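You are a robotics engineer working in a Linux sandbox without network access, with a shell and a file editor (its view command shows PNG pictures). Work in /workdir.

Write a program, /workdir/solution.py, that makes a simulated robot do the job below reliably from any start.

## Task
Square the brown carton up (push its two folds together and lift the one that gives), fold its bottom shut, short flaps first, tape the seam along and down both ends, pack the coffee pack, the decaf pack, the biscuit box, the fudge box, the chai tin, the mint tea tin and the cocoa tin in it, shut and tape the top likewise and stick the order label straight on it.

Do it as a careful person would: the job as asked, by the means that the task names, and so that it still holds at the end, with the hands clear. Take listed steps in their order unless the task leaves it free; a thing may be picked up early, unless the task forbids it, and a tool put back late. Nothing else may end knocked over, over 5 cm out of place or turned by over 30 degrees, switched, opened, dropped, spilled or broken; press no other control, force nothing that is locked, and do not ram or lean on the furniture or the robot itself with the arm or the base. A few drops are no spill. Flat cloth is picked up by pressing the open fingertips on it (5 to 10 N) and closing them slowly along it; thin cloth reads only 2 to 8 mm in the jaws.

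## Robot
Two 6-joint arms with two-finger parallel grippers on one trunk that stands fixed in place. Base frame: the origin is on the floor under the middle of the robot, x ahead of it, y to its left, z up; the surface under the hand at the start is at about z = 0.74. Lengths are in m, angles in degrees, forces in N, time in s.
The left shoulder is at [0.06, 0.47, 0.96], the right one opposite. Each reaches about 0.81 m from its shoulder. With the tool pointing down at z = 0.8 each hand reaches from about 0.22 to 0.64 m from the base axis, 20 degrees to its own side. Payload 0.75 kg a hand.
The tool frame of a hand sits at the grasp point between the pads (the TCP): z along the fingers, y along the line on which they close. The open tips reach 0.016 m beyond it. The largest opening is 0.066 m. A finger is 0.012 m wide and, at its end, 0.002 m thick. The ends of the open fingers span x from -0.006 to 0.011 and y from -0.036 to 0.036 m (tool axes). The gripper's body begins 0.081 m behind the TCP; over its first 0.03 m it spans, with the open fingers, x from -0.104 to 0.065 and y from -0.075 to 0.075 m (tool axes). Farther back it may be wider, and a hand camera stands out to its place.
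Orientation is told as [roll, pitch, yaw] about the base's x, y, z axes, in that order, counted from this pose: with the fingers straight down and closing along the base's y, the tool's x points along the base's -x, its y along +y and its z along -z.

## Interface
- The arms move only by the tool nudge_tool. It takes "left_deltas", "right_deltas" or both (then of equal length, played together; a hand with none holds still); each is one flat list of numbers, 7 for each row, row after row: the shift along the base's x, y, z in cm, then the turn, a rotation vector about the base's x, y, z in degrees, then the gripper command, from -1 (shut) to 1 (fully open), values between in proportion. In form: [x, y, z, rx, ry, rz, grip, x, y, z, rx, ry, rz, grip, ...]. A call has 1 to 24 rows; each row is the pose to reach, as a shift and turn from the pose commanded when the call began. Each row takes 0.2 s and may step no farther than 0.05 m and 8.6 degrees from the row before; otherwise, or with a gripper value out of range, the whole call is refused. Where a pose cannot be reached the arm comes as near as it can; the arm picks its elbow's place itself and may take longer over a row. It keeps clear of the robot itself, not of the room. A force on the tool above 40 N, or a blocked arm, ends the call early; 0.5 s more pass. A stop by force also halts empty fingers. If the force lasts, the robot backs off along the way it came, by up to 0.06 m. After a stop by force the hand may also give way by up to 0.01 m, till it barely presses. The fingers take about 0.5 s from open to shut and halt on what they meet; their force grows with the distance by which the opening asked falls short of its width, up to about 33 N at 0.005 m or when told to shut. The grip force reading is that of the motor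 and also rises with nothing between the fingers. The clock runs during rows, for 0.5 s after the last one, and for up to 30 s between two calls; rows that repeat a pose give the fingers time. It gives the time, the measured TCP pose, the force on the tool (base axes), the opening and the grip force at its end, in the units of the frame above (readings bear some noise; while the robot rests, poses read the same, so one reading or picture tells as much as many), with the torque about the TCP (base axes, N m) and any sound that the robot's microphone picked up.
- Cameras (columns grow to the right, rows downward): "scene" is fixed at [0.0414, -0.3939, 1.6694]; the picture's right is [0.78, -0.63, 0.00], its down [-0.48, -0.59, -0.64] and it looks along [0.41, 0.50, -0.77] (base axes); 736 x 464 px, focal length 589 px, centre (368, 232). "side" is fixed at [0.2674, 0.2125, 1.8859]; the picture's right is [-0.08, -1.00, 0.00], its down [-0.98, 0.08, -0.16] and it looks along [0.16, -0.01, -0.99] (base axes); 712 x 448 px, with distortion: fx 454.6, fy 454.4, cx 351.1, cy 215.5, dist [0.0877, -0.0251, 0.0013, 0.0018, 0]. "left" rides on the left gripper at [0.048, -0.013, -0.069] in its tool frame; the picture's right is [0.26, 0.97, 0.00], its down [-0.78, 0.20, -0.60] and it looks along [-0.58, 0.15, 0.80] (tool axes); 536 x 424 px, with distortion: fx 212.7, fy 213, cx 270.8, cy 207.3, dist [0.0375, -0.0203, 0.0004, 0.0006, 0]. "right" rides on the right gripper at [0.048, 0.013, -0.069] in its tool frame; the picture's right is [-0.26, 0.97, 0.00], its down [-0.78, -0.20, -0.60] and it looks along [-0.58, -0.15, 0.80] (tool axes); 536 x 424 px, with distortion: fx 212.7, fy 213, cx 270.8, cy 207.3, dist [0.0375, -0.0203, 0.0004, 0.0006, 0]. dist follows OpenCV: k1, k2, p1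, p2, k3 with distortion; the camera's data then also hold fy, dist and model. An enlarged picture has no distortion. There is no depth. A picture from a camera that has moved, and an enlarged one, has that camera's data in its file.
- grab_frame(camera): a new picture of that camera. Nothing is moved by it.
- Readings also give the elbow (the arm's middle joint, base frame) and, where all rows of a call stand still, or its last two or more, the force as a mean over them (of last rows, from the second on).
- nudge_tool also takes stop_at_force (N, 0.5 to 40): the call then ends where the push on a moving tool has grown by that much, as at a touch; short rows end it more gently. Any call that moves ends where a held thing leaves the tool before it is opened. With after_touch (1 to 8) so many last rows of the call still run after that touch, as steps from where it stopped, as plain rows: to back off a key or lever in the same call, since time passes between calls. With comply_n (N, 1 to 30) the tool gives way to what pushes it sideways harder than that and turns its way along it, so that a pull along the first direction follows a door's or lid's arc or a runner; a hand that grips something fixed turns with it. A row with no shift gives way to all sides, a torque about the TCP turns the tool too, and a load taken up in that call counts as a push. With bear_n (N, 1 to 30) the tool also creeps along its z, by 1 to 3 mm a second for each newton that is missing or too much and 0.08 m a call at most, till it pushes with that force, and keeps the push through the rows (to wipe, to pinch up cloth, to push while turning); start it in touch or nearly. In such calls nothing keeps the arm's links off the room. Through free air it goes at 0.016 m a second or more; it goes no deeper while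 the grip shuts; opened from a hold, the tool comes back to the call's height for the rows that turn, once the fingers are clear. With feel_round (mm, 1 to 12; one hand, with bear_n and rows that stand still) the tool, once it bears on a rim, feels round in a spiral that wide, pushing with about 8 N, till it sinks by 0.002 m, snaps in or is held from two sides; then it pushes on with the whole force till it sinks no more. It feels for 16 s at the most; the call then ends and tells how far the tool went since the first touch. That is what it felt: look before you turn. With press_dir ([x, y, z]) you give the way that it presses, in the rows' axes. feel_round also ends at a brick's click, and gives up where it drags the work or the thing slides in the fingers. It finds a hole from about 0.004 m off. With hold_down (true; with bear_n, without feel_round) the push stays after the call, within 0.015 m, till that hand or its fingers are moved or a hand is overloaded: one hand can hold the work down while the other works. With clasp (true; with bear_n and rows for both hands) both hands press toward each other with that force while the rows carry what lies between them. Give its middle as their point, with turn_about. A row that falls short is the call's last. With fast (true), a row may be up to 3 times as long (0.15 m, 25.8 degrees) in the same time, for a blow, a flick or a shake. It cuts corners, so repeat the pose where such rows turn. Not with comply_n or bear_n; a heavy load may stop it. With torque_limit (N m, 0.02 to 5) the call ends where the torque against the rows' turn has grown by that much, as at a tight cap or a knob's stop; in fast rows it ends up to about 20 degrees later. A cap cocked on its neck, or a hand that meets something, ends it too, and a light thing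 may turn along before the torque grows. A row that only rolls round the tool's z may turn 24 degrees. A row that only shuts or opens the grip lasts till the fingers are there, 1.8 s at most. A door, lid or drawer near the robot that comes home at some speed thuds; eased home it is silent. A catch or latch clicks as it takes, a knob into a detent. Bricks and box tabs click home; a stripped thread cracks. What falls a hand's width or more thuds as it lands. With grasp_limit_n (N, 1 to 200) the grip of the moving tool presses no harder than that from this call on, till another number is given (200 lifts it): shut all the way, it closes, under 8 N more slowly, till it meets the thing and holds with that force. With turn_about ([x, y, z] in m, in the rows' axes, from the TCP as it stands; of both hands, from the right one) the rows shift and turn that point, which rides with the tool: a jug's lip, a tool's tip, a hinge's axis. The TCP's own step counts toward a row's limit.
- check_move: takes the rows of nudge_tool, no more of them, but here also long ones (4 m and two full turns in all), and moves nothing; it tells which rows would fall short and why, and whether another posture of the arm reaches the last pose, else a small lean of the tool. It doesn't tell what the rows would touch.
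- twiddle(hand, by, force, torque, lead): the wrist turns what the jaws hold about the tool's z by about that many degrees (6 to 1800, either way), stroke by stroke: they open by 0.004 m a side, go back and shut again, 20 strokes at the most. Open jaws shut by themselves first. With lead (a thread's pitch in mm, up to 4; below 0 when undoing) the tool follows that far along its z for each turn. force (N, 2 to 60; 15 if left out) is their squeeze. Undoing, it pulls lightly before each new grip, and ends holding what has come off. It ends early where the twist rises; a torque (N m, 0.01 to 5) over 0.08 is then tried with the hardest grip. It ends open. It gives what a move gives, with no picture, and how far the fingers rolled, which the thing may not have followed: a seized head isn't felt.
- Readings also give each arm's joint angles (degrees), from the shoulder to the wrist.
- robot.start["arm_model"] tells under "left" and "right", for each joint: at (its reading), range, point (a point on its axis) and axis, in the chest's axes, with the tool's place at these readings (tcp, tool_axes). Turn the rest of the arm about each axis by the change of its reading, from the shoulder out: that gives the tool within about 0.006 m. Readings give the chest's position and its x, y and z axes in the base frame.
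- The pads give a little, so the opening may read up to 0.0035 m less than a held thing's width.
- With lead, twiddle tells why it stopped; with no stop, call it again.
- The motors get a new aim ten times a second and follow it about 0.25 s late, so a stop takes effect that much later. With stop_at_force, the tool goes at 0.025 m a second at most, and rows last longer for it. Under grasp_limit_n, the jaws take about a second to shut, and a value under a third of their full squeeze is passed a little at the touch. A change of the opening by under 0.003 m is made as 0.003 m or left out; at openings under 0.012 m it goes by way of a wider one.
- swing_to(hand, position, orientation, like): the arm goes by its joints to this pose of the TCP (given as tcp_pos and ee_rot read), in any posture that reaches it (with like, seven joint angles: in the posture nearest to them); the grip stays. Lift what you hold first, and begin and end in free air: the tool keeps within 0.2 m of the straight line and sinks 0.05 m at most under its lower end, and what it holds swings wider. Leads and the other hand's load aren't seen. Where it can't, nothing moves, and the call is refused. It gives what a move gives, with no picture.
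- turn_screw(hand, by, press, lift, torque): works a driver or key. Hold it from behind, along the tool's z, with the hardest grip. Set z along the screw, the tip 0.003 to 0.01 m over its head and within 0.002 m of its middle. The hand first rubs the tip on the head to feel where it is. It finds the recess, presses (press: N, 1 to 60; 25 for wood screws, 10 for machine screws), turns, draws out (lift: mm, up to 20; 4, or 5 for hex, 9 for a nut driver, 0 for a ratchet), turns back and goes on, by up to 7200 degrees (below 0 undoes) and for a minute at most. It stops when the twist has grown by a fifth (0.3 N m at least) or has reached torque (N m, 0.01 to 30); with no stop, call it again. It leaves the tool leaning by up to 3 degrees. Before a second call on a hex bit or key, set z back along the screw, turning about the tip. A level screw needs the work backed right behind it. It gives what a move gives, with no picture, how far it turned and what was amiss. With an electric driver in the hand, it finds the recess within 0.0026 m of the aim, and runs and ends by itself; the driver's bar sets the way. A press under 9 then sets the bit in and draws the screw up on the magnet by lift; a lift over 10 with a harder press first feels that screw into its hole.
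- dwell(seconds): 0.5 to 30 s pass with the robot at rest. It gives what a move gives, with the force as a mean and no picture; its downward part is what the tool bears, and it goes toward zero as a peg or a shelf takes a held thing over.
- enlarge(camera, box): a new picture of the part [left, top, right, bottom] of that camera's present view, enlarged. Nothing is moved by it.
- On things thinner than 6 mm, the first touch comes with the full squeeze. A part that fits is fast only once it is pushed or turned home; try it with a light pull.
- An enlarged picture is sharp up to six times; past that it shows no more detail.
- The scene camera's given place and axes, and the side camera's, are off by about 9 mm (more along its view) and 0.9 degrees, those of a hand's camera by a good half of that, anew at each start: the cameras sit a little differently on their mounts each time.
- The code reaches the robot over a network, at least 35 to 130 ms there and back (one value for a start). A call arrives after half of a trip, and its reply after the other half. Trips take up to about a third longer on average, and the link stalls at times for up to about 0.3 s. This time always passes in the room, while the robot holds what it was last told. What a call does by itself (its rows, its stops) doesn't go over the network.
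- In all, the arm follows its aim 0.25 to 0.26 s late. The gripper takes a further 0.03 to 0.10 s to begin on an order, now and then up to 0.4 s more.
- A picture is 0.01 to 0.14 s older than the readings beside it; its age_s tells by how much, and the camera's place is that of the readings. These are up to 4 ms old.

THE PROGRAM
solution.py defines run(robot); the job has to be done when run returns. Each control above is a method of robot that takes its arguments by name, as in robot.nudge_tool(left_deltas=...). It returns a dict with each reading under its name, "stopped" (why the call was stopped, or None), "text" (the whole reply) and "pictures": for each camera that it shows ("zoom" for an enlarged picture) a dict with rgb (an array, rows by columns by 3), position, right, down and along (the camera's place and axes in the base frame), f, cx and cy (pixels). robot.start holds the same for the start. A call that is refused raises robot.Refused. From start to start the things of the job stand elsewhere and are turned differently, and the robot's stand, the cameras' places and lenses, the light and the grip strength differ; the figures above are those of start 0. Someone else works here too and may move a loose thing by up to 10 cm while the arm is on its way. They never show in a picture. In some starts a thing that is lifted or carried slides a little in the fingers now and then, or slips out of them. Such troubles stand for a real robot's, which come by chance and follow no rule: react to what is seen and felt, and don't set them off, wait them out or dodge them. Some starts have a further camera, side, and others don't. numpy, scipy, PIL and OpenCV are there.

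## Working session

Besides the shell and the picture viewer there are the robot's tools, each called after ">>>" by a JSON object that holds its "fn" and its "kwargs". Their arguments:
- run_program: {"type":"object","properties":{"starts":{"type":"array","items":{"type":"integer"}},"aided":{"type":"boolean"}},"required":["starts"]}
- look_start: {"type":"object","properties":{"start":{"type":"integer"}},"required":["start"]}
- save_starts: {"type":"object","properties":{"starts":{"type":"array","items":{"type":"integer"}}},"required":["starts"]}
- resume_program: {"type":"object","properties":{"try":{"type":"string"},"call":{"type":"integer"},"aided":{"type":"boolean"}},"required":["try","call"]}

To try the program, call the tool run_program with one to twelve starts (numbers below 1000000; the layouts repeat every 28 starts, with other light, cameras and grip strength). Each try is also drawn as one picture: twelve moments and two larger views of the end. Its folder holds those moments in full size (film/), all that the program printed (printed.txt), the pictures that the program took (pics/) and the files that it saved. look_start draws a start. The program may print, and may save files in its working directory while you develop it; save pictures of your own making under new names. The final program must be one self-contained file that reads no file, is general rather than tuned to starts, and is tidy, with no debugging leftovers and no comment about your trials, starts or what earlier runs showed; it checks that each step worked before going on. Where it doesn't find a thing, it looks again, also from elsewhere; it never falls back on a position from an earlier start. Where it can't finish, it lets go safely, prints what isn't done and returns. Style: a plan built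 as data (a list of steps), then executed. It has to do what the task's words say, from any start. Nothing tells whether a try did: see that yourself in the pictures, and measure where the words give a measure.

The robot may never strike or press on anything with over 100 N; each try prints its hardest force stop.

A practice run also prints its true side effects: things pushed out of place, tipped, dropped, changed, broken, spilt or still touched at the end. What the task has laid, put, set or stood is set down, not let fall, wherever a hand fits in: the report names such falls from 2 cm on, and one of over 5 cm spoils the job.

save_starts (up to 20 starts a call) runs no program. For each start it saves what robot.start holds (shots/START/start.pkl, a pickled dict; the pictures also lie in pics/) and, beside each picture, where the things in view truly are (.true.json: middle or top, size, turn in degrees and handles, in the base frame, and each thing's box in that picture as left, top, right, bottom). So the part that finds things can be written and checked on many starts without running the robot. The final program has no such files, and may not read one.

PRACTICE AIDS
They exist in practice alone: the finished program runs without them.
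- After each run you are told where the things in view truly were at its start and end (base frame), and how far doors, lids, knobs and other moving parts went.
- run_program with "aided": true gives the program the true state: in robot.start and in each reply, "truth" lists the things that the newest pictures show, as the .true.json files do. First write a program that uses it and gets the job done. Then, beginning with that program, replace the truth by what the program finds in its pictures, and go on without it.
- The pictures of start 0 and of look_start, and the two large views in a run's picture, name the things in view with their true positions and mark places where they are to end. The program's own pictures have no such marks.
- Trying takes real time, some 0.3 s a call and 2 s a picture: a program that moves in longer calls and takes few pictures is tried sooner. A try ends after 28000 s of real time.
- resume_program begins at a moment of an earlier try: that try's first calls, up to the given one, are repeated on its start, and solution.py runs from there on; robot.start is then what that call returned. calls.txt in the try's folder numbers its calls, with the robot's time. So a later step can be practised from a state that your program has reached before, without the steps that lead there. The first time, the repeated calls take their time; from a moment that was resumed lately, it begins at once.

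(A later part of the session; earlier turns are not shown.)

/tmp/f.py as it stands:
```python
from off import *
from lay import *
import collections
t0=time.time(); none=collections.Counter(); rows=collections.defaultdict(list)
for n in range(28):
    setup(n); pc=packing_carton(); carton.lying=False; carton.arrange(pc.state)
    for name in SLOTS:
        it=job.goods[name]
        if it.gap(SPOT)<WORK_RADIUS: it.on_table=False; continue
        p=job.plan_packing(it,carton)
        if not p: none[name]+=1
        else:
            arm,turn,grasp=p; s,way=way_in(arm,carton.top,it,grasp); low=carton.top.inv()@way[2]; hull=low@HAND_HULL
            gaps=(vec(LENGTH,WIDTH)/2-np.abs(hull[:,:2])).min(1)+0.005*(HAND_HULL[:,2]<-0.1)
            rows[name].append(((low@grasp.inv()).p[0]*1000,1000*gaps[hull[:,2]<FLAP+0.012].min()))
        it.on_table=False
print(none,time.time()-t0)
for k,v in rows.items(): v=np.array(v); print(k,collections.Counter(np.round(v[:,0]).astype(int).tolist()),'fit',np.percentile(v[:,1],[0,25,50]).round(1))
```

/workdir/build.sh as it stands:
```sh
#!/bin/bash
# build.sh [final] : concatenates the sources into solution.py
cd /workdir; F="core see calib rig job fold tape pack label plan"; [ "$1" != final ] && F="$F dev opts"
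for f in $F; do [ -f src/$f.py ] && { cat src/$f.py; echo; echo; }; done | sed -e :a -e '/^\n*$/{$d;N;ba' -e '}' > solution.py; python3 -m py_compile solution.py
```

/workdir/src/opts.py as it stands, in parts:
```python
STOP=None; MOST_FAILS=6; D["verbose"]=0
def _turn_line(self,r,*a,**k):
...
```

```bash
cd /workdir; sed -n 80,150p src/dev.py | cut -c1-260; tail -70 runs/215_start92/log.txt | cut -c1-220
```

```text
def _look2(self,arm):
    v=_look(self,arm); D.setdefault('recent',[]).append(D['truth']); return v
Rig.look=_look2
def merged(n):
    T={}
    for t in D['recent'][-n:]: T.update(t)
    return T
wrapm(Eyes,'watch',lambda j,r,*a:(print('   watch t=%.0f m%.2f q%.2f n%d'%(now(),D['m'],D['q'],len(r)),box_line(merged(len(a) or 2))),keep(r,'watch')))
def _conf(j,r,t,views):
    if t is j.carton:
        if not r or D['verbose']: print('   confirm',r,'m%.2f'%D['m'],ints(D['moved'][:3]*vec(1000,1000,1)),box_line(merged(len(views))))
    else: print('   confirm',r,'q%.2f'%D['q'],thing_line(t))
    keep(views,'confirm')
wrapm(Eyes,'confirm',_conf)
wrapm(Eyes,'pick_out',lambda j,r,t,v,a:(print('   pick_out',r,'q%.2f'%D.get('q',0),thing_line(t)),len(v)<5 and keep(v,'pick')))
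wrapm(Eyes,'survey',lambda j,r:print('   ',*[thing_line(t) for t in j.things],box_line(D['all'])))
def gun_line(job):
    t=D['truth'].get('red tape gun'); h=job.held; h.arrange(h.state); P=h.pose@Pose((0,0,0.029))
    return 'gun %s %s '%(ints(1000*h.state[:3]),np.round(h.state[3:],1))+(t and 'err %s yaw %.1f tilt %.1f'%(ints(1000*job.carton.top.R.T@(P.p-t['centre'])),wrap(math.degrees(math.atan2(P.R[1,0],P.R[0,0]))-t['yaw']),math.degrees(math.acos(P.R[2,2]))-t['tilt'])
wrapm(Taper,'tape',lambda j,r,*a:D.update(taping=0),lambda j,*a:D.update(taping=1))
def _cg(j,r):
    q=_refine(D['views'],j.held,(0.01,0.001,0.005,1.5,8,2)); print('   check t=%.0f q%.2f'%(now(),q),gun_line(j)); keep(D['views'],'gun')
wrapm(Taper,'check_gun',_cg)
def roller_line(j):
    R,T=j.right,j.carton.top; P=T.inv()@R.pose@R.in_hand
    return 'roller %s tilt %.1f skew %.1f pitch %.0f F%s load %.1f o%.1f left %s'%(ints(1000*(P@j.gun.contact)),math.degrees(P.R[2,2]),math.degrees(P.R[0,2]),math.degrees(math.asin(-P.R[2,0])),ints(T.R.T@R.felt()),norm(R.load),1000*R.opening,ints(1000*(j.left.
_take = Rig.take
def _take2(self, reply):
    extra = [l for l in reply['text'].split('\n') if not l.startswith(('time:', 'left_', 'right_', 'chest')) and 'joints allow' not in l and 'stops so far' not in l and l!='heard: rip']
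    if extra: print('  >> t=%.1f' % reply.get('time', -1), ' / '.join(extra)[:170])
    _take(self, reply)
    if D['verbose']>1: st()
    if D.get('taping') and (D['verbose'] or 'snap' in reply['text']): print('     t=%.1f'%now(),roller_line(D['job']),'rip' if 'rip' in reply['text'] else '')
Rig.take = _take2
def flat(v):
    return ('Pose',v.p,v.R) if isinstance(v,Pose) else v
def unflat(v):
    return Pose(v[1],v[2]) if isinstance(v,tuple) and len(v)==3 and isinstance(v[0],str) and v[0]=='Pose' else v
def plain(o): return {k:flat(v) for k,v in vars(o).items() if isinstance(v,(Pose,np.ndarray,int,float,bool,str,type(None),np.floating,np.bool_))}
def save(job,where):
    d=dict(where=where,job=plain(job),arms=[plain(a) for a in job.arms],things=[plain(t) for t in job.things],carton=plain(job.carton),truth=D.get('all'),held=job.held.state if job.right.holds is job.gun else None,holds=[a.holds and a.holds.name for a in job.a
    pickle.dump(d,open('/workdir/states/%s_%07.1f.pkl'%(os.getpid(),now()),'wb'))
def restore(job):
    t=job.rig.robot.start['time']; best=None
    if t<1: return (0,0)
    for f in sorted(glob.glob('/workdir/states/*.pkl'),key=os.path.getmtime):
        dt=t-float(f.split('_')[-1][:-4])
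        if -25<dt<25:
            d=pickle.load(open(f,'rb')); e=sum(np.abs(s['joints']-a.joints).sum() for s,a in zip(d['arms'],job.arms))+0.02*abs(dt)
            if best is None or e<=best[0]+0.01: best=(e,d)
    print('resume',best and (round(best[0],2),best[1]['where']))
    d=best[1]; D['all']=d['truth'] or {}
    for o,s in zip([job,job.carton,*job.arms,*job.things],[d['job'],d['carton'],*d['arms'],*d['things']]): vars(o).update({k:unflat(v) for k,v in s.items() if o not in job.things or k in ('state','pose','on_table','has_fallen','stance')})
    for t in job.things: t.rest(t.stance)
    job.carton.arrange(job.carton.state)
    for a in job.arms: a.read(job.rig.reply)
    for a,n in zip(job.arms,d.get('holds',[None,None])): a.carry(n and next(t for t in job.things if t.name==n),a.in_hand)
    if job.gun_home is None: job.gun_home=job.gun.state
    if d.get('held') is not None: job.held=HeldGun(job.gun,job.right); job.held.arrange(d['held'])
    return d['where']
def good_line(job,t):
    tr=D['truth'].get(t.name); T=job.carton.top; b=true_box(); T=T.shifted(b[0].p-job.carton.pose.p) if b else T
    return tr and 'at%s yaw %d tilt %d'%(ints(1000*(T.inv()@vec(*tr['centre']))),wrap(tr['yaw']-job.carton.state[2],t.period),tr['tilt'])
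_search=search
def search(*a):
    D['search']=r=_search(*a); D['views']=a[0]; return r
wrapm(Packer,'sees_inside',lambda j,r,t:(print('   inside',r,'fit %.2f'%D['search'][1],good_line(j,t)),keep(D['views'],'packed')))
wrapm(Packer,'nudge',lambda j,r,t:print('   turned t=%.0f'%now(),ints(t.state*vec(1000,1000,1))),lambda j,t:print('   turn',t.name,ints(t.state*vec(1000,1000,1))))
wrapm(Packer,'lift',lambda j,a,t,c:print('   lifted %s t=%.0f %s g%s z%s o%.1f'%(t.name,now(),a.name,ints(1000*a.in_hand.inv().p),ints(100*a.in_hand.inv().R[:,2]),1000*a.opening)))
wrapm(Packer,'spare_place',lambda j,r,a,b:print('   spare place',a.holds.name,ints(a.holds.state*vec(1000,1000,1))))
wrapm(Eyes,'set_down',lambda j,r,a,*b,**k:st('set down',a.name[0]))
STEP 5.1 fold_long  t=257.1
   watch t=284 m0.99 q0.95 n2 est (390,-53,877) y-18 sh92 U(87,86,87,90) | err(-1,-2,1) -0.2 up(0,0,-10) phi88 bB=90 fB=90 lB=94 rB=92
STEP 5.2 take_gun  t=283.6
   confirm True q0.92 tape(-1,0,1)
   confirm True q0.92 tape(-1,0,1)
  >> t=292.1 right hand out of reach, approached as far as the arm can: row 2 (row 2: joint 4 at its end (1 is at the shoulder); short by 0.011 m and 8.0 degrees)
   FAILED t=292.1 | l p(335,-16,943) e(0,0,0) r0.0 F(3,-2,12) o65.9 | r p(364,-414,811) e(0,0,0) r0.0 F(1,2,4) o51.8
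    est (390,-53,877) y-18 sh92 U(87,86,87,90) | err(-1,-2,1) -0.3 up(0,0,-10) phi88 bB=90 fB=90 rB=92
shut and tape the bottom: a pose was out of reach
   pick_out True q0.95 tape(-2,0,0)
   watch t=309 m0.97 q0.92 n4 est (375,-32,877) y-21 sh92 U(85,54,85,54) | err(-3,-1,1) 0.2 up(0,0,-10) phi88 bB=53 fB=53 lB=94 rB=92
   recovered t=309
   watch t=317 m0.97 q0.89 n4 est (375,-32,877) y-21 sh92 U(84,54,83,54) | err(-2,-1,1) 0.0 up(0,0,-10) phi88 bB=53 fB=53 lB=94 rB=92
STEP 5.5 check false t=317.0
STEP 5.0 shift -18 t=317.0
STEP 5.1 fold_long  t=317.0
   watch t=343 m0.99 q0.93 n2 est (377,-34,877) y-21 sh92 U(87,86,89,89) | err(-1,-3,1) 0.1 up(0,0,-10) phi88 bB=90 fB=90 lB=94 rB=92
STEP 5.2 take_gun  t=343.3
   confirm True q0.91 tape(-1,0,1)
   confirm True q0.93 tape(-1,0,1)
  >> t=352.0 right hand out of reach, approached as far as the arm can: row 1 (row 1: joint 4 at its end (1 is at the shoulder); short by 0.003 m and 2.0 degrees)
  >> t=353.0 right hand out of reach, approached as far as the arm can: row 1 (row 1: joint 4 at its end (1 is at the shoulder); short by 0.023 m and 5.0 degrees)
   FAILED t=353.0 | l p(322,5,943) e(0,0,0) r0.0 F(3,-2,12) o65.9 | r p(363,-415,808) e(0,0,0) r0.0 F(0,0,3) o51.8
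    est (377,-34,877) y-21 sh92 U(87,86,89,89) | err(-1,-3,1) 0.1 up(0,0,-10) phi88 bB=90 fB=90 rB=92
shut and tape the bottom: a pose was out of reach
  >> t=356.9 right hand out of reach, approached as far as the arm can: row 1 (row 1: joint 4 at its end (1 is at the shoulder); short by 0.006 m and 6.0 degrees)
shut and tape the bottom: a pose was out of reach
  >> t=360.5 right hand out of reach, approached as far as the arm can: row 1 (row 1: joint 4 at its end (1 is at the shoulder); short by 0.006 m and 6.0 degrees)
shut and tape the bottom: a pose was out of reach
NOT DONE shut and tape the bottom
  >> t=364.1 right hand out of reach, approached as far as the arm can: row 1 (row 1: joint 4 at its end (1 is at the shoulder); short by 0.005 m and 6.0 degrees)
Traceback (most recent call last):
  File "solution.py", line 2637, in run
    if i>=first[0] and not do_stage(job,name,[own(j,s) for j,s in enumerate(steps)],own(len(steps),check,True)): print('NOT DONE',name); job.let_go(); break
                                                                                                                                         ~~~~~~~~~~^^
  File "solution.py", line 2356, in let_go
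    rig.grip(arm, max(0.04, arm.opening), grasp_limit_n=200)
    ~~~~~~~~^^^^^^^^^^^^^^^^^^^^^^^^^^^^^^^^^^^^^^^^^^^^^^^^
  File "solution.py", line 954, in grip
    self.push(arm, arm.aim, grip=jaws(width), load=arm.load, hold=hold, **options)
    ~~~~~~~~~^^^^^^^^^^^^^^^^^^^^^^^^^^^^^^^^^^^^^^^^^^^^^^^^^^^^^^^^^^^^^^^^^^^^^
  File "solution.py", line 943, in push
    self.move(arm, *poses, speed=speed, touching=[arm], **options)
    ~~~~~~~~~^^^^^^^^^^^^^^^^^^^^^^^^^^^^^^^^^^^^^^^^^^^^^^^^^^^^^
  File "solution.py", line 939, in move
    self.follow({arm: poses}, grips={} if grip is None else {arm: grip}, loads={} if load is None else {arm: load}, **options)
    ~~~~~~~~~~~^^^^^^^^^^^^^^^^^^^^^^^^^^^^^^^^^^^^^^^^^^^^^^^^^^^^^^^^^^^^^^^^^^^^^^^^^^^^^^^^^^^^^^^^^^^^^^^^^^^^^^^^^^^^^^^
  File "solution.py", line 2506, in g
    r=f(self,*a,**k)
  File "solution.py", line 2506, in g
    r=f(self,*a,**k)
  File "solution.py", line 930, in follow
    self.play(rows, **options)
    ~~~~~~~~~^^^^^^^^^^^^^^^^^
  File "solution.py", line 2645, in _play6
    if not name or len(rows)>1 or not any(norm((r[0].p-job.carton.pose.p)[:2])<0.12 and r[0].p[2]<0.95 for r in rows[a]): return _play5(self,rows,touching,**o)
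                                                                                                                                 ~~~~~~^^^^^^^^^^^^^^^^^^^^^^^^
  File "solution.py", line 2597, in _play2
    if not n or not touching or not D.get('trace_on',lambda:True)(): return _play(self,rows,touching,**o)
                                                                            ~~~~~^^^^^^^^^^^^^^^^^^^^^^^^
  File "solution.py", line 897, in play
    self.take(self.robot.nudge_tool(**args))
    ~~~~~~~~~^^^^^^^^^^^^^^^^^^^^^^^^^^^^^^^
  File "solution.py", line 2546, in _take2
    _take(self, reply)
    ~~~~~^^^^^^^^^^^^^
  File "solution.py", line 863, in take
    raise Failed(stopped)
<run_path>.Failed: a pose was out of reach
```

```bash
cd /workdir; cp opts_full.py src/opts.py; sed -i 's/^STOP=None/STOP=(7,0)/' src/opts.py; ./build.sh; ls states | wc -l; ls states | grep -c '00283\.'
```

```text
4813
5
```

>>> {"fn": "resume_program", "kwargs": {"try": "215_start92", "call": 156, "aided": true}}

```text
start 92: the program ran to its end; ended at 386 s after 79 calls; force stops 0; side effects: none; picture: runs/218_start92/film.png
truly, at the start (base frame, m): brown carton middle [0.364, 0.062, 0.742], turned -87.0 degrees; coffee pack middle [0.424, 0.532, 0.757], turned 76.0 degrees; brown carton inside top [0.319, 0.059, 0.828], turned -87.0 degrees; decaf pack middle [0.366, 0.347, 0.757], turned -56.0 degrees; biscuit box middle [0.618, 0.391, 0.755], turned 51.0 degrees; fudge box middle [0.477, 0.355, 0.754], turned 113.0 degrees; chai tin middle [0.338, 0.448, 0.758], turned 178.0 degrees; mint tea tin middle [0.64, 0.121, 0.758], turned 126.0 degrees; cocoa tin middle [0.471, 0.25, 0.758], turned 167.0 degrees; order label middle [0.641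, -0.274, 0.815], turned -75.0 degrees; brown carton front bottom flap middle [0.27, 0.056, 0.742], turned to 0.0 degrees (shut 90.0, open 0.0); brown carton back bottom flap middle [0.28, -0.113, 0.752], turned to 0.0 degrees (shut 90.0, open 0.0); brown carton left bottom flap middle [0.272, 0.092, 0.749], turned to 0.0 degrees (shut 90.0, open 0.0); brown carton back wall middle [0.374, -0.108, 0.752], turned to 178.0 degrees (shut 90.0, open 0.0); brown carton left wall middle [0.362, 0.097, 0.749], turned to 2.0 degrees (shut 90.0, open 0.0); brown carton right bottom flap middle [0.286, -0.148, 0.745], turned to -0.0 degrees (shut 90.0, open 0.0)
truly, at the end (base frame, m): brown carton middle [0.422, 0.032, 0.876], turned 162.0 degrees; coffee pack middle [0.424, 0.532, 0.757], turned 76.0 degrees; brown carton inside top [0.395, -0.051, 0.921], turned 162.0 degrees; decaf pack middle [0.366, 0.347, 0.757], turned -56.0 degrees; biscuit box middle [0.618, 0.391, 0.755], turned 51.0 degrees; fudge box middle [0.477, 0.355, 0.754], turned 113.0 degrees; chai tin middle [0.338, 0.448, 0.758], turned 178.0 degrees; mint tea tin middle [0.64, 0.121, 0.758], turned 126.0 degrees; cocoa tin middle [0.472, 0.258, 0.758], turned 174.0 degrees; order label middle [0.641, -0.274, 0.815], turned -75.0 degrees; brown carton right wall middle [0.276, -0.013, 0.876], turned to 87.7 degrees (shut 90.0, open 0.0); brown carton right bottom flap middle [0.317, -0.028, 0.922], turned to 92.1 degrees (shut 90.0, open 0.0); brown carton right top flap middle [0.276, -0.013, 0.787], turned to -0.0 degrees (shut 90.0, open 0.0); brown carton back bottom flap middle [0.376, -0.091, 0.927], turned to 90.3 degrees (shut 90.0, open 0.0); brown carton front bottom flap middle [0.409,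 -0.009, 0.927], turned to 90.4 degrees (shut 90.0, open 0.0); brown carton back wall middle [0.363, -0.132, 0.876], turned to 92.3 degrees (shut 90.0, open 0.0)
truly, parts that move: brown carton front bottom flap turns from 90 (shut) to 0 (open) degrees: 0 at the start, 0 to 90.4 on the way, 90.4 at the end; brown carton back bottom flap turns from 90 (shut) to 0 (open) degrees: 0 at the start, -2.5 to 90.4 on the way, 90.3 at the end; brown carton left bottom flap turns from 90 (shut) to 0 (open) degrees: 0 at the start, 0 to 155.1 on the way, 93.6 at the end; brown carton back wall turns from 90 (shut) to 0 (open) degrees: 178 at the start, 45 to 178 on the way, 92.3 at the end; brown carton left wall turns from 90 (shut) to 0 (open) degrees: 2 at the start, 2 to 135 on the way, 87.7 at the end; brown carton right bottom flap turns from 90 (shut) to 0 (open) degrees: -0 at the start, -0 to 152.5 on the way, 92.1 at the end; brown carton back top flap turns from 90 (shut) to 0 (open) degrees: 0 at the start, 0 to 0.3 on the way, 0.3 at the end; brown carton front top flap turns from 90 (shut) to 0 (open) degrees: 0 at the start, 0 to 0 on the way, 0 at the end
```

```bash
cd /workdir; cut -c1-200 runs/218_start92/log.txt
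```

```text
resume (np.float64(0.0), (5, 2))
STEP 5.2 take_gun  t=283.6
   confirm True q0.92 tape(-1,0,1)
   confirm True q0.92 tape(-1,1,1)
   check t=296 q0.85 gun (-7,0,4) [0.4 7.1 1.1] err (-1,-1,2) yaw 0.8 tilt 0.4
STEP 5.3 tape  t=296.0
   check t=305 q0.87 gun (-6,-1,5) [0.3 7.2 0.5] err (0,-6,0) yaw 1.8 tilt 0.6
   check t=310 q0.83 gun (-6,-1,5) [0.5 7.1 1. ] err (1,-6,0) yaw 1.3 tilt 0.2
   check t=311 q0.86 gun (-6,-1,5) [0.4 7.2 1.1] err (0,-6,0) yaw 1.9 tilt 0.3
   check t=312 q0.85 gun (-6,-2,4) [0.4 7.1 1.5] err (1,-6,0) yaw 1.0 tilt 0.3
   check t=319 q0.80 gun (-4,-2,4) [1.  7.4 1.6] err (1,-7,0) yaw 0.6 tilt 0.9
   check t=341 q0.73 gun (-4,-3,4) [0.8 7.6 1.4] err (0,-5,3) yaw 0.4 tilt 0.9
  >> t=349.0 heard: snap
     t=349.0 roller (-129,0,-30) tilt 0.6 skew -1.5 pitch 48 F(-2,2,-1) load 4.0 o21.8 left (-5,-3,5) 
STEP 5.4 put_gun  t=356.4
   set down t=369.2 | r p(367,-405,769) e(-2,-2,-2) r0.9 F(0,-1,-2) o51.8
   confirm True q0.91 tape(-1,0,0)
   watch t=379 m0.99 q0.84 n4 est (390,-51,877) y-18 sh92 U(84,88,85,89) | err(-2,-1,1) -0.6 up(0,0,-10) phi88 bB=90 fB=90 lB=94 rB=92
   taped share 1.00
   taped share 1.00
   taped share 1.00
STEP 6.0 put_gun  t=385.8
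STEP 7.0 stop t=385.8
```

```bash
cd /workdir; ./build.sh final; cp solution.py old/final_v5.py; cp -r src old/src_1035; wc -l solution.py; grep -n -i -E "truth|pickle|open\(|start [0-9]|trial|debug|TODO|earlier run" solution.py; python3 -m pyflakes solution.py 2>/dev/null | head
```

```text
2452 solution.py
702:                best, state = max([(best, state)] + [(score(trial), trial) for trial in (state + step, state - step)], key=lambda t: t[0])
```

>>> {"fn": "run_program", "kwargs": {"starts": [134,135,136,137,138,139,140,141,142,143,144,145]}}

```text
start 134: the program ran to its end; ended at 1274 s after 805 calls; force stops 0; side effects: none; picture: runs/219_start134/film.png
truly, at the start (base frame, m): brown carton middle [0.45, 0.115, 0.742], turned -90.0 degrees; coffee pack middle [0.355, 0.294, 0.757], turned -3.0 degrees; brown carton inside top [0.405, 0.115, 0.828], turned -90.0 degrees; decaf pack middle [0.472, 0.312, 0.757], turned -124.0 degrees; biscuit box middle [0.656, 0.131, 0.755], turned 66.0 degrees; fudge box middle [0.651, 0.244, 0.754], turned 31.0 degrees; chai tin middle [0.303, 0.447, 0.758], turned 174.0 degrees; mint tea tin middle [0.376, 0.539, 0.758], turned 11.0 degrees; cocoa tin middle [0.655, 0.448, 0.758], turned -58.0 degrees; order label middle [0.695, -0.27, 0.815], turned -90.0 degrees; brown carton back bottom flap middle [0.356, -0.055, 0.752], turned to 0.0 degrees (shut 90.0, open 0.0); brown carton right bottom flap middle [0.36, -0.09, 0.745], turned to -0.0 degrees (shut 90.0, open 0.0); brown carton front bottom flap middle [0.356, 0.115, 0.742], turned to 0.0 degrees (shut 90.0, open 0.0); brown carton back wall middle [0.45, -0.055, 0.752], turned to 178.0 degrees (shut 90.0, open 0.0);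 brown carton left bottom flap middle [0.36, 0.15, 0.749], turned to 0.0 degrees (shut 90.0, open 0.0); brown carton right wall middle [0.45, -0.09, 0.745], turned to 2.0 degrees (shut 90.0, open 0.0)
truly, at the end (base frame, m): brown carton middle [0.426, 0.029, 0.792], turned -21.0 degrees; coffee pack middle [0.374, 0.021, 0.764], turned -21.0 degrees; brown carton inside top [0.395, -0.052, 0.748], turned -21.0 degrees; decaf pack middle [0.48, -0.022, 0.764], turned 158.0 degrees; biscuit box middle [0.331, -0.093, 0.762], turned -23.0 degrees; fudge box middle [0.425, -0.13, 0.761], turned -21.0 degrees; chai tin middle [0.465, -0.086, 0.765], turned -20.0 degrees; mint tea tin middle [0.405, -0.058, 0.761], turned -110.0 degrees; cocoa tin middle [0.35, -0.036, 0.765], turned 159.0 degrees; order label middle [0.384, -0.095, 0.845], turned -112.0 degrees; brown carton back top flap middle [0.386, -0.095, 0.843], turned to 90.2 degrees (shut 90.0, open 0.0); brown carton front top flap middle [0.411, -0.012, 0.843], turned to 90.2 degrees (shut 90.0, open 0.0); red tape gun middle [0.461, -0.328, 0.769], turned 10.0 degrees; brown carton right top flap middle [0.471, -0.083, 0.839], turned to 90.0 degrees (shut 90.0, open 0.0); brown carton left top flap middle [0.325, -0.024, 0.839], turned to 90.0 degrees (shut 90.0, open 0.0); brown carton back wall middle [0.37, -0.136, 0.792], turned to 92.3 degrees (shut 90.0, open 0.0)
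truly, parts that move: brown carton back bottom flap turns from 90 (shut) to 0 (open) degrees: 0 at the start, -1.1 to 90.4 on the way, 90 at the end; brown carton right bottom flap turns from 90 (shut) to 0 (open) degrees: -0 at the start, -0 to 152 on the way, 89.7 at the end; brown carton front bottom flap turns from 90 (shut) to 0 (open) degrees: 0 at the start, 0 to 90.3 on the way, 90 at the end; brown carton back wall turns from 90 (shut) to 0 (open) degrees: 178 at the start, 45 to 178 on the way, 92.3 at the end; brown carton left bottom flap turns from 90 (shut) to 0 (open) degrees: 0 at the start, 0 to 153.8 on the way, 89.7 at the end; brown carton right wall turns from 90 (shut) to 0 (open) degrees: 2 at the start, 2 to 135 on the way, 87.7 at the end; brown carton back top flap turns from 90 (shut) to 0 (open) degrees: 0 at the start, -2 to 90.3 on the way, 90.2 at the end; brown carton right top flap turns from 90 (shut) to 0 (open) degrees: -0 at the start, -0.2 to 129.6 on the way, 90 at the end
shut and tape the bottom: stopped in row 4 (right hand): the held thing left the tool; the commanded pose is now the measured one
pack the chai tin: stopped in row 6 (left hand): the held thing left the tool; the commanded pose is now the measured one
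Done.

start 135: the program ran to its end; ended at 1062 s after 706 calls; force stops 0; side effects: none; picture: runs/219_start135/film.png
truly, at the start (base frame, m): brown carton middle [0.5, 0.065, 0.742], turned -90.0 degrees; coffee pack middle [0.39, 0.28, 0.757], turned -87.0 degrees; brown carton inside top [0.455, 0.065, 0.828], turned -90.0 degrees; decaf pack middle [0.475, 0.28, 0.757], turned -92.0 degrees; biscuit box middle [0.695, 0.18, 0.755], turned -56.0 degrees; fudge box middle [0.695, 0.365, 0.754], turned 138.0 degrees; chai tin middle [0.43, 0.478, 0.758], turned -109.0 degrees; mint tea tin middle [0.395, 0.376, 0.758], turned -73.0 degrees; cocoa tin middle [0.569, 0.47, 0.758], turned -113.0 degrees; order label middle [0.745, -0.32, 0.815], turned -90.0 degrees; brown carton front bottom flap middle [0.406, 0.065, 0.742], turned to 0.0 degrees (shut 90.0, open 0.0); brown carton back bottom flap middle [0.406, -0.105, 0.752], turned to 0.0 degrees (shut 90.0, open 0.0); brown carton left bottom flap middle [0.41, 0.1, 0.749], turned to 0.0 degrees (shut 90.0, open 0.0); brown carton right bottom flap middle [0.41, -0.14, 0.745], turned to -0.0 degrees (shut 90.0, open 0.0); brown carton back wall middle [0.5, -0.105, 0.752], turned to 178.0 degrees (shut 90.0, open 0.0); brown carton left wall middle [0.5, 0.1, 0.749], turned to 2.0 degrees (shut 90.0, open 0.0)
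truly, at the end (base frame, m): brown carton middle [0.42, 0.025, 0.792], turned -21.0 degrees; coffee pack middle [0.363, 0.018, 0.764], turned -20.0 degrees; brown carton inside top [0.389, -0.056, 0.748], turned -21.0 degrees; decaf pack middle [0.462, -0.019, 0.764], turned -21.0 degrees; biscuit box middle [0.319, -0.095, 0.762], turned 158.0 degrees; fudge box middle [0.419, -0.134, 0.761], turned 158.0 degrees; chai tin middle [0.454, -0.084, 0.765], turned 158.0 degrees; mint tea tin middle [0.394, -0.059, 0.761], turned -111.0 degrees; cocoa tin middle [0.342, -0.038, 0.765], turned -111.0 degrees; order label middle [0.373, -0.096, 0.845], turned -112.0 degrees; brown carton back top flap middle [0.375, -0.098, 0.843], turned to 90.2 degrees (shut 90.0, open 0.0); brown carton front top flap middle [0.405, -0.016, 0.843], turned to 90.2 degrees (shut 90.0, open 0.0); brown carton right top flap middle [0.463, -0.086, 0.839], turned to 90.0 degrees (shut 90.0, open 0.0); brown carton left top flap middle [0.317, -0.027, 0.839], turned to 90.0 degrees (shut 90.0, open 0.0); brown carton back wall middle [0.359, -0.138, 0.792], turned to 90.8 degrees (shut 90.0, open 0.0); red tape gun middle [0.51, -0.376, 0.769], turned 12.0 degrees
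truly, parts that move: brown carton front bottom flap turns from 90 (shut) to 0 (open) degrees: 0 at the start, 0 to 90.4 on the way, 90 at the end; brown carton back bottom flap turns from 90 (shut) to 0 (open) degrees: 0 at the start, -1.2 to 90.5 on the way, 90 at the end; brown carton left bottom flap turns from 90 (shut) to 0 (open) degrees: 0 at the start, 0 to 153.8 on the way, 89.7 at the end; brown carton right bottom flap turns from 90 (shut) to 0 (open) degrees: -0 at the start, -0 to 152.8 on the way, 89.7 at the end; brown carton back wall turns from 90 (shut) to 0 (open) degrees: 178 at the start, 45 to 178 on the way, 90.8 at the end; brown carton left wall turns from 90 (shut) to 0 (open) degrees: 2 at the start, 2 to 135 on the way, 89.2 at the end; brown carton back top flap turns from 90 (shut) to 0 (open) degrees: 0 at the start, -0.4 to 90.3 on the way, 90.2 at the end; brown carton front top flap turns from 90 (shut) to 0 (open) degrees: 0 at the start, 0 to 90.3 on the way, 90.2 at the end
Done.

start 136: the program ran to its end; ended at 1100 s after 720 calls; force stops 0; side effects: none; picture: runs/219_start136/film.png
truly, at the start (base frame, m): coffee pack middle [0.337, 0.362, 0.757], turned 71.0 degrees; brown carton inside top [0.419, -0.035, 0.828], turned -115.0 degrees; decaf pack middle [0.448, 0.177, 0.757], turned -108.0 degrees; biscuit box middle [0.486, 0.396, 0.755], turned 138.0 degrees; fudge box middle [0.604, 0.14, 0.754], turned -138.0 degrees; chai tin middle [0.317, 0.226, 0.758], turned 179.0 degrees; mint tea tin middle [0.554, 0.273, 0.758], turned 129.0 degrees; cocoa tin middle [0.286, 0.097, 0.758], turned -80.0 degrees; order label middle [0.668, -0.366, 0.815], turned -63.0 degrees; brown carton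 back bottom flap middle [0.301, -0.168, 0.752], turned to 0.0 degrees (shut 90.0, open 0.0); brown carton front bottom flap middle [0.374, -0.014, 0.742], turned to 0.0 degrees (shut 90.0, open 0.0); brown carton left bottom flap middle [0.393, 0.016, 0.749], turned to 0.0 degrees (shut 90.0, open 0.0); brown carton back wall middle [0.386, -0.208, 0.752], turned to 178.0 degrees (shut 90.0, open 0.0); brown carton left wall middle [0.474, -0.022, 0.749], turned to 2.0 degrees (shut 90.0, open 0.0); brown carton back top flap middle [0.471, -0.248, 0.752], turned to 0.0 degrees (shut 90.0, open 0.0); brown carton front top flap middle [0.544, -0.094, 0.742], turned to 0.0 degrees (shut 90.0, open 0.0)
truly, at the end (base frame, m): brown carton middle [0.425, 0.027, 0.792], turned -22.0 degrees; coffee pack middle [0.372, 0.021, 0.764], turned -22.0 degrees; decaf pack middle [0.47, -0.02, 0.764], turned -23.0 degrees; biscuit box middle [0.326, -0.094, 0.762], turned 158.0 degrees; fudge box middle [0.419, -0.131, 0.761], turned 158.0 degrees; chai tin middle [0.45, -0.08, 0.765], turned 66.0 degrees; mint tea tin middle [0.397, -0.06, 0.761], turned 157.0 degrees; cocoa tin middle [0.345, -0.035, 0.765], turned -112.0 degrees; order label middle [0.377, -0.093, 0.845], turned -113.0 degrees; brown carton back top flap middle [0.381, -0.096, 0.843], turned to 90.2 degrees (shut 90.0, open 0.0); brown carton front top flap middle [0.409, -0.013, 0.843], turned to 90.2 degrees (shut 90.0, open 0.0); brown carton left top flap middle [0.323, -0.024, 0.839], turned to 90.0 degrees (shut 90.0, open 0.0); brown carton back wall middle [0.365, -0.136, 0.792], turned to 92.0 degrees (shut 90.0, open 0.0); brown carton right top flap middle [0.467, -0.086, 0.839], turned to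 90.0 degrees (shut 90.0, open 0.0); brown carton left wall middle [0.282, -0.009, 0.792], turned to 88.0 degrees (shut 90.0, open 0.0); brown carton right wall middle [0.508, -0.101, 0.792], turned to 88.0 degrees (shut 90.0, open 0.0)
truly, parts that move: brown carton back bottom flap turns from 90 (shut) to 0 (open) degrees: 0 at the start, -0.8 to 90.4 on the way, 90 at the end; brown carton front bottom flap turns from 90 (shut) to 0 (open) degrees: 0 at the start, -1.3 to 90.4 on the way, 90 at the end; brown carton left bottom flap turns from 90 (shut) to 0 (open) degrees: 0 at the start, 0 to 154.1 on the way, 89.7 at the end; brown carton back wall turns from 90 (shut) to 0 (open) degrees: 178 at the start, 45 to 178 on the way, 92 at the end; brown carton left wall turns from 90 (shut) to 0 (open) degrees: 2 at the start, 2 to 135 on the way, 88 at the end; brown carton back top flap turns from 90 (shut) to 0 (open) degrees: 0 at the start, -1.8 to 90.3 on the way, 90.2 at the end; brown carton front top flap turns from 90 (shut) to 0 (open) degrees: 0 at the start, 0 to 90.3 on the way, 90.2 at the end; brown carton left top flap turns from 90 (shut) to 0 (open) degrees: 0 at the start, 0 to 129.5 on the way, 90 at the end
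Done.

start 137: the program ran to its end; ended at 1472 s after 940 calls; force stops 0; side effects: none; picture: runs/219_start137/film.png
truly, at the start (base frame, m): coffee pack middle [0.323, 0.192, 0.757], turned 1.0 degrees; brown carton inside top [0.446, -0.131, 0.828], turned -95.0 degrees; decaf pack middle [0.688, 0.142, 0.757], turned 93.0 degrees; biscuit box middle [0.431, 0.329, 0.755], turned -100.0 degrees; fudge box middle [0.675, -0.145, 0.754], turned 84.0 degrees; chai tin middle [0.312, 0.287, 0.758], turned 22.0 degrees; mint tea tin middle [0.521, 0.335, 0.758], turned 108.0 degrees; cocoa tin middle [0.497, 0.224, 0.758], turned -13.0 degrees; order label middle [0.695, -0.47, 0.815], turned -90.0 degrees; brown carton front bottom flap middle [0.397, -0.126, 0.742], turned to 0.0 degrees (shut 90.0, open 0.0); brown carton left bottom flap middle [0.404, -0.091, 0.749], turned to 0.0 degrees (shut 90.0, open 0.0); brown carton back bottom flap middle [0.381, -0.295, 0.752], turned to 0.0 degrees (shut 90.0, open 0.0); brown carton left wall middle [0.494, -0.1, 0.749], turned to 2.0 degrees (shut 90.0, open 0.0); brown carton back wall middle [0.475, -0.304, 0.752], turned to 178.0 degrees (shut 90.0, open 0.0); brown carton front top flap middle [0.584, -0.144, 0.742], turned to 0.0 degrees (shut 90.0, open 0.0); brown carton left top flap middle [0.583, -0.108, 0.749], turned to 0.0 degrees (shut 90.0, open 0.0)
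truly, at the end (base frame, m): brown carton middle [0.427, 0.027, 0.792], turned -22.0 degrees; coffee pack middle [0.373, 0.02, 0.764], turned -22.0 degrees; brown carton inside top [0.394, -0.053, 0.748], turned -22.0 degrees; decaf pack middle [0.476, -0.021, 0.764], turned 158.0 degrees; biscuit box middle [0.326, -0.093, 0.762], turned 158.0 degrees; fudge box middle [0.422, -0.132, 0.761], turned 158.0 degrees; chai tin middle [0.455, -0.084, 0.765], turned -113.0 degrees; mint tea tin middle [0.398, -0.057, 0.761], turned 68.0 degrees; cocoa tin middle [0.351, -0.039, 0.765], turned -23.0 degrees; order label middle [0.379, -0.09, 0.845], turned -113.0 degrees; brown carton back top flap middle [0.383, -0.096, 0.843], turned to 90.2 degrees (shut 90.0, open 0.0); brown carton front top flap middle [0.411, -0.013, 0.843], turned to 90.2 degrees (shut 90.0, open 0.0); brown carton right top flap middle [0.469, -0.086, 0.839], turned to 90.0 degrees (shut 90.0, open 0.0); brown carton back wall middle [0.366, -0.136, 0.792], turned to 92.0 degrees (shut 90.0, open 0.0); brown carton left top flap middle [0.324, -0.023, 0.839], turned to 90.0 degrees (shut 90.0, open 0.0); brown carton right wall middle [0.509, -0.101, 0.792], turned to 88.0 degrees (shut 90.0, open 0.0)
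truly, parts that move: brown carton front bottom flap turns from 90 (shut) to 0 (open) degrees: 0 at the start, 0 to 90.4 on the way, 90 at the end; brown carton left bottom flap turns from 90 (shut) to 0 (open) degrees: 0 at the start, 0 to 154.1 on the way, 89.7 at the end; brown carton back bottom flap turns from 90 (shut) to 0 (open) degrees: 0 at the start, -0.4 to 90.4 on the way, 90 at the end; brown carton left wall turns from 90 (shut) to 0 (open) degrees: 2 at the start, 2 to 135 on the way, 88 at the end; brown carton back wall turns from 90 (shut) to 0 (open) degrees: 178 at the start, 45 to 178 on the way, 92 at the end; brown carton front top flap turns from 90 (shut) to 0 (open) degrees: 0 at the start, 0 to 90.3 on the way, 90.2 at the end; brown carton left top flap turns from 90 (shut) to 0 (open) degrees: 0 at the start, 0 to 129.5 on the way, 90 at the end; brown carton back top flap turns from 90 (shut) to 0 (open) degrees: 0 at the start, 0 to 90.3 on the way, 90.2 at the end
shut and tape the top: it didn't work
shut and tape the top: it didn't work
Done.

start 138: the program ran to its end; ended at 1164 s after 732 calls; force stops 0; side effects: none; picture: runs/219_start138/film.png
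truly, at the start (base frame, m): brown carton middle [0.343, -0.121, 0.742], turned -57.0 degrees; coffee pack middle [0.308, 0.127, 0.757], turned 14.0 degrees; brown carton inside top [0.305, -0.145, 0.828], turned -57.0 degrees; decaf pack middle [0.608, -0.115, 0.757], turned -132.0 degrees; biscuit box middle [0.307, 0.239, 0.755], turned 54.0 degrees; fudge box middle [0.528, 0.13, 0.754], turned -179.0 degrees; chai tin middle [0.608, 0.189, 0.758], turned 89.0 degrees; mint tea tin middle [0.422, 0.12, 0.758], turned 50.0 degrees; cocoa tin middle [0.54, 0.262, 0.758], turned -116.0 degrees; order label middle [0.774, -0.486, 0.815], turned -92.0 degrees; brown carton back wall middle [0.434, -0.264, 0.752], turned to 178.0 degrees (shut 90.0, open 0.0); brown carton back bottom flap middle [0.355, -0.314, 0.752], turned to 0.0 degrees (shut 90.0, open 0.0); brown carton front bottom flap middle [0.264, -0.171, 0.742], turned to 0.0 degrees (shut 90.0, open 0.0); brown carton left wall middle [0.324, -0.091, 0.749], turned to 2.0 degrees (shut 90.0, open 0.0); brown carton left bottom flap middle [0.248, -0.14, 0.749], turned to 0.0 degrees (shut 90.0, open 0.0); brown carton back top flap middle [0.513, -0.213, 0.752], turned to 0.0 degrees (shut 90.0, open 0.0)
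truly, at the end (base frame, m): brown carton middle [0.411, 0.031, 0.792], turned -21.0 degrees; coffee pack middle [0.358, 0.021, 0.764], turned -19.0 degrees; brown carton inside top [0.381, -0.05, 0.748], turned -21.0 degrees; decaf pack middle [0.466, -0.018, 0.764], turned 160.0 degrees; biscuit box middle [0.317, -0.093, 0.762], turned -20.0 degrees; fudge box middle [0.413, -0.129, 0.761], turned 160.0 degrees; chai tin middle [0.439, -0.075, 0.765], turned 67.0 degrees; mint tea tin middle [0.385, -0.056, 0.761], turned -20.0 degrees; cocoa tin middle [0.334, -0.035, 0.765], turned -110.0 degrees; order label middle [0.371, -0.091, 0.845], turned -111.0 degrees; brown carton back top flap middle [0.371, -0.093, 0.843], turned to 90.2 degrees (shut 90.0, open 0.0); brown carton front top flap middle [0.396, -0.009, 0.843], turned to 90.2 degrees (shut 90.0, open 0.0); brown carton right top flap middle [0.457, -0.08, 0.839], turned to 90.0 degrees (shut 90.0, open 0.0); brown carton back wall middle [0.356, -0.134, 0.792], turned to 92.1 degrees (shut 90.0, open 0.0); brown carton left top flap middle [0.31, -0.022, 0.839], turned to 90.0 degrees (shut 90.0, open 0.0); brown carton left wall middle [0.269, -0.009, 0.792], turned to 87.9 degrees (shut 90.0, open 0.0)
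truly, parts that move: brown carton back wall turns from 90 (shut) to 0 (open) degrees: 178 at the start, 45 to 178 on the way, 92.1 at the end; brown carton back bottom flap turns from 90 (shut) to 0 (open) degrees: 0 at the start, -1.8 to 90.4 on the way, 90 at the end; brown carton front bottom flap turns from 90 (shut) to 0 (open) degrees: 0 at the start, 0 to 90.4 on the way, 90 at the end; brown carton left wall turns from 90 (shut) to 0 (open) degrees: 2 at the start, 2 to 135 on the way, 87.9 at the end; brown carton left bottom flap turns from 90 (shut) to 0 (open) degrees: 0 at the start, 0 to 153.7 on the way, 89.7 at the end; brown carton back top flap turns from 90 (shut) to 0 (open) degrees: 0 at the start, -0.8 to 90.3 on the way, 90.2 at the end; brown carton left top flap turns from 90 (shut) to 0 (open) degrees: 0 at the start, 0 to 129.5 on the way, 90 at the end; brown carton front top flap turns from 90 (shut) to 0 (open) degrees: 0 at the start, 0 to 90.3 on the way, 90.2 at the end
Done.

start 139: the program ran to its end; ended at 1096 s after 702 calls; force stops 0; side effects: none; picture: runs/219_start139/film.png
truly, at the start (base frame, m): brown carton middle [0.45, 0.015, 0.742], turned -90.0 degrees; coffee pack middle [0.451, 0.431, 0.757], turned 33.0 degrees; brown carton inside top [0.405, 0.015, 0.828], turned -90.0 degrees; decaf pack middle [0.413, 0.193, 0.757], turned 73.0 degrees; biscuit box middle [0.627, 0.382, 0.755], turned 26.0 degrees; fudge box middle [0.3, 0.332, 0.754], turned 99.0 degrees; chai tin middle [0.446, 0.34, 0.758], turned -176.0 degrees; mint tea tin middle [0.575, 0.19, 0.758], turned -102.0 degrees; cocoa tin middle [0.669, 0.197, 0.758], turned 42.0 degrees; order label middle [0.695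, -0.37, 0.815], turned -90.0 degrees; brown carton back bottom flap middle [0.356, -0.155, 0.752], turned to 0.0 degrees (shut 90.0, open 0.0); brown carton front bottom flap middle [0.356, 0.015, 0.742], turned to 0.0 degrees (shut 90.0, open 0.0); brown carton left bottom flap middle [0.36, 0.05, 0.749], turned to 0.0 degrees (shut 90.0, open 0.0); brown carton back wall middle [0.45, -0.155, 0.752], turned to 178.0 degrees (shut 90.0, open 0.0); brown carton right bottom flap middle [0.36, -0.19, 0.745], turned to -0.0 degrees (shut 90.0, open 0.0); brown carton left wall middle [0.45, 0.05, 0.749], turned to 2.0 degrees (shut 90.0, open 0.0)
truly, at the end (base frame, m): brown carton middle [0.416, 0.031, 0.792], turned -22.0 degrees; coffee pack middle [0.364, 0.022, 0.764], turned -20.0 degrees; decaf pack middle [0.461, -0.016, 0.764], turned 158.0 degrees; biscuit box middle [0.315, -0.089, 0.762], turned 158.0 degrees; fudge box middle [0.421, -0.131, 0.761], turned 158.0 degrees; chai tin middle [0.45, -0.077, 0.765], turned 160.0 degrees; mint tea tin middle [0.389, -0.055, 0.761], turned -111.0 degrees; cocoa tin middle [0.338, -0.034, 0.765], turned -111.0 degrees; order label middle [0.372, -0.091, 0.845], turned -112.0 degrees; brown carton back top flap middle [0.373, -0.092, 0.843], turned to 90.2 degrees (shut 90.0, open 0.0); brown carton front top flap middle [0.4, -0.009, 0.843], turned to 90.2 degrees (shut 90.0, open 0.0); brown carton right top flap middle [0.459, -0.081, 0.839], turned to 90.0 degrees (shut 90.0, open 0.0); brown carton left top flap middle [0.314, -0.02, 0.839], turned to 90.0 degrees (shut 90.0, open 0.0); brown carton back wall middle [0.357, -0.133, 0.792], turned to 92.1 degrees (shut 90.0, open 0.0); red tape gun middle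 [0.463, -0.427, 0.769], turned 10.0 degrees; brown carton left wall middle [0.273, -0.006, 0.792], turned to 87.9 degrees (shut 90.0, open 0.0)
truly, parts that move: brown carton back bottom flap turns from 90 (shut) to 0 (open) degrees: 0 at the start, -0.5 to 90.4 on the way, 90 at the end; brown carton front bottom flap turns from 90 (shut) to 0 (open) degrees: 0 at the start, 0 to 90.4 on the way, 90 at the end; brown carton left bottom flap turns from 90 (shut) to 0 (open) degrees: 0 at the start, 0 to 155.3 on the way, 89.7 at the end; brown carton back wall turns from 90 (shut) to 0 (open) degrees: 178 at the start, 45 to 178 on the way, 92.1 at the end; brown carton right bottom flap turns from 90 (shut) to 0 (open) degrees: -0 at the start, -0 to 152 on the way, 89.7 at the end; brown carton left wall turns from 90 (shut) to 0 (open) degrees: 2 at the start, 2 to 135 on the way, 87.9 at the end; brown carton left top flap turns from 90 (shut) to 0 (open) degrees: 0 at the start, 0 to 129.5 on the way, 90 at the end; brown carton front top flap turns from 90 (shut) to 0 (open) degrees: 0 at the start, 0 to 90.3 on the way, 90.2 at the end
Done.

start 140: the program ran to its end; ended at 1018 s after 687 calls; force stops 0; side effects: none; picture: runs/219_start140/film.png
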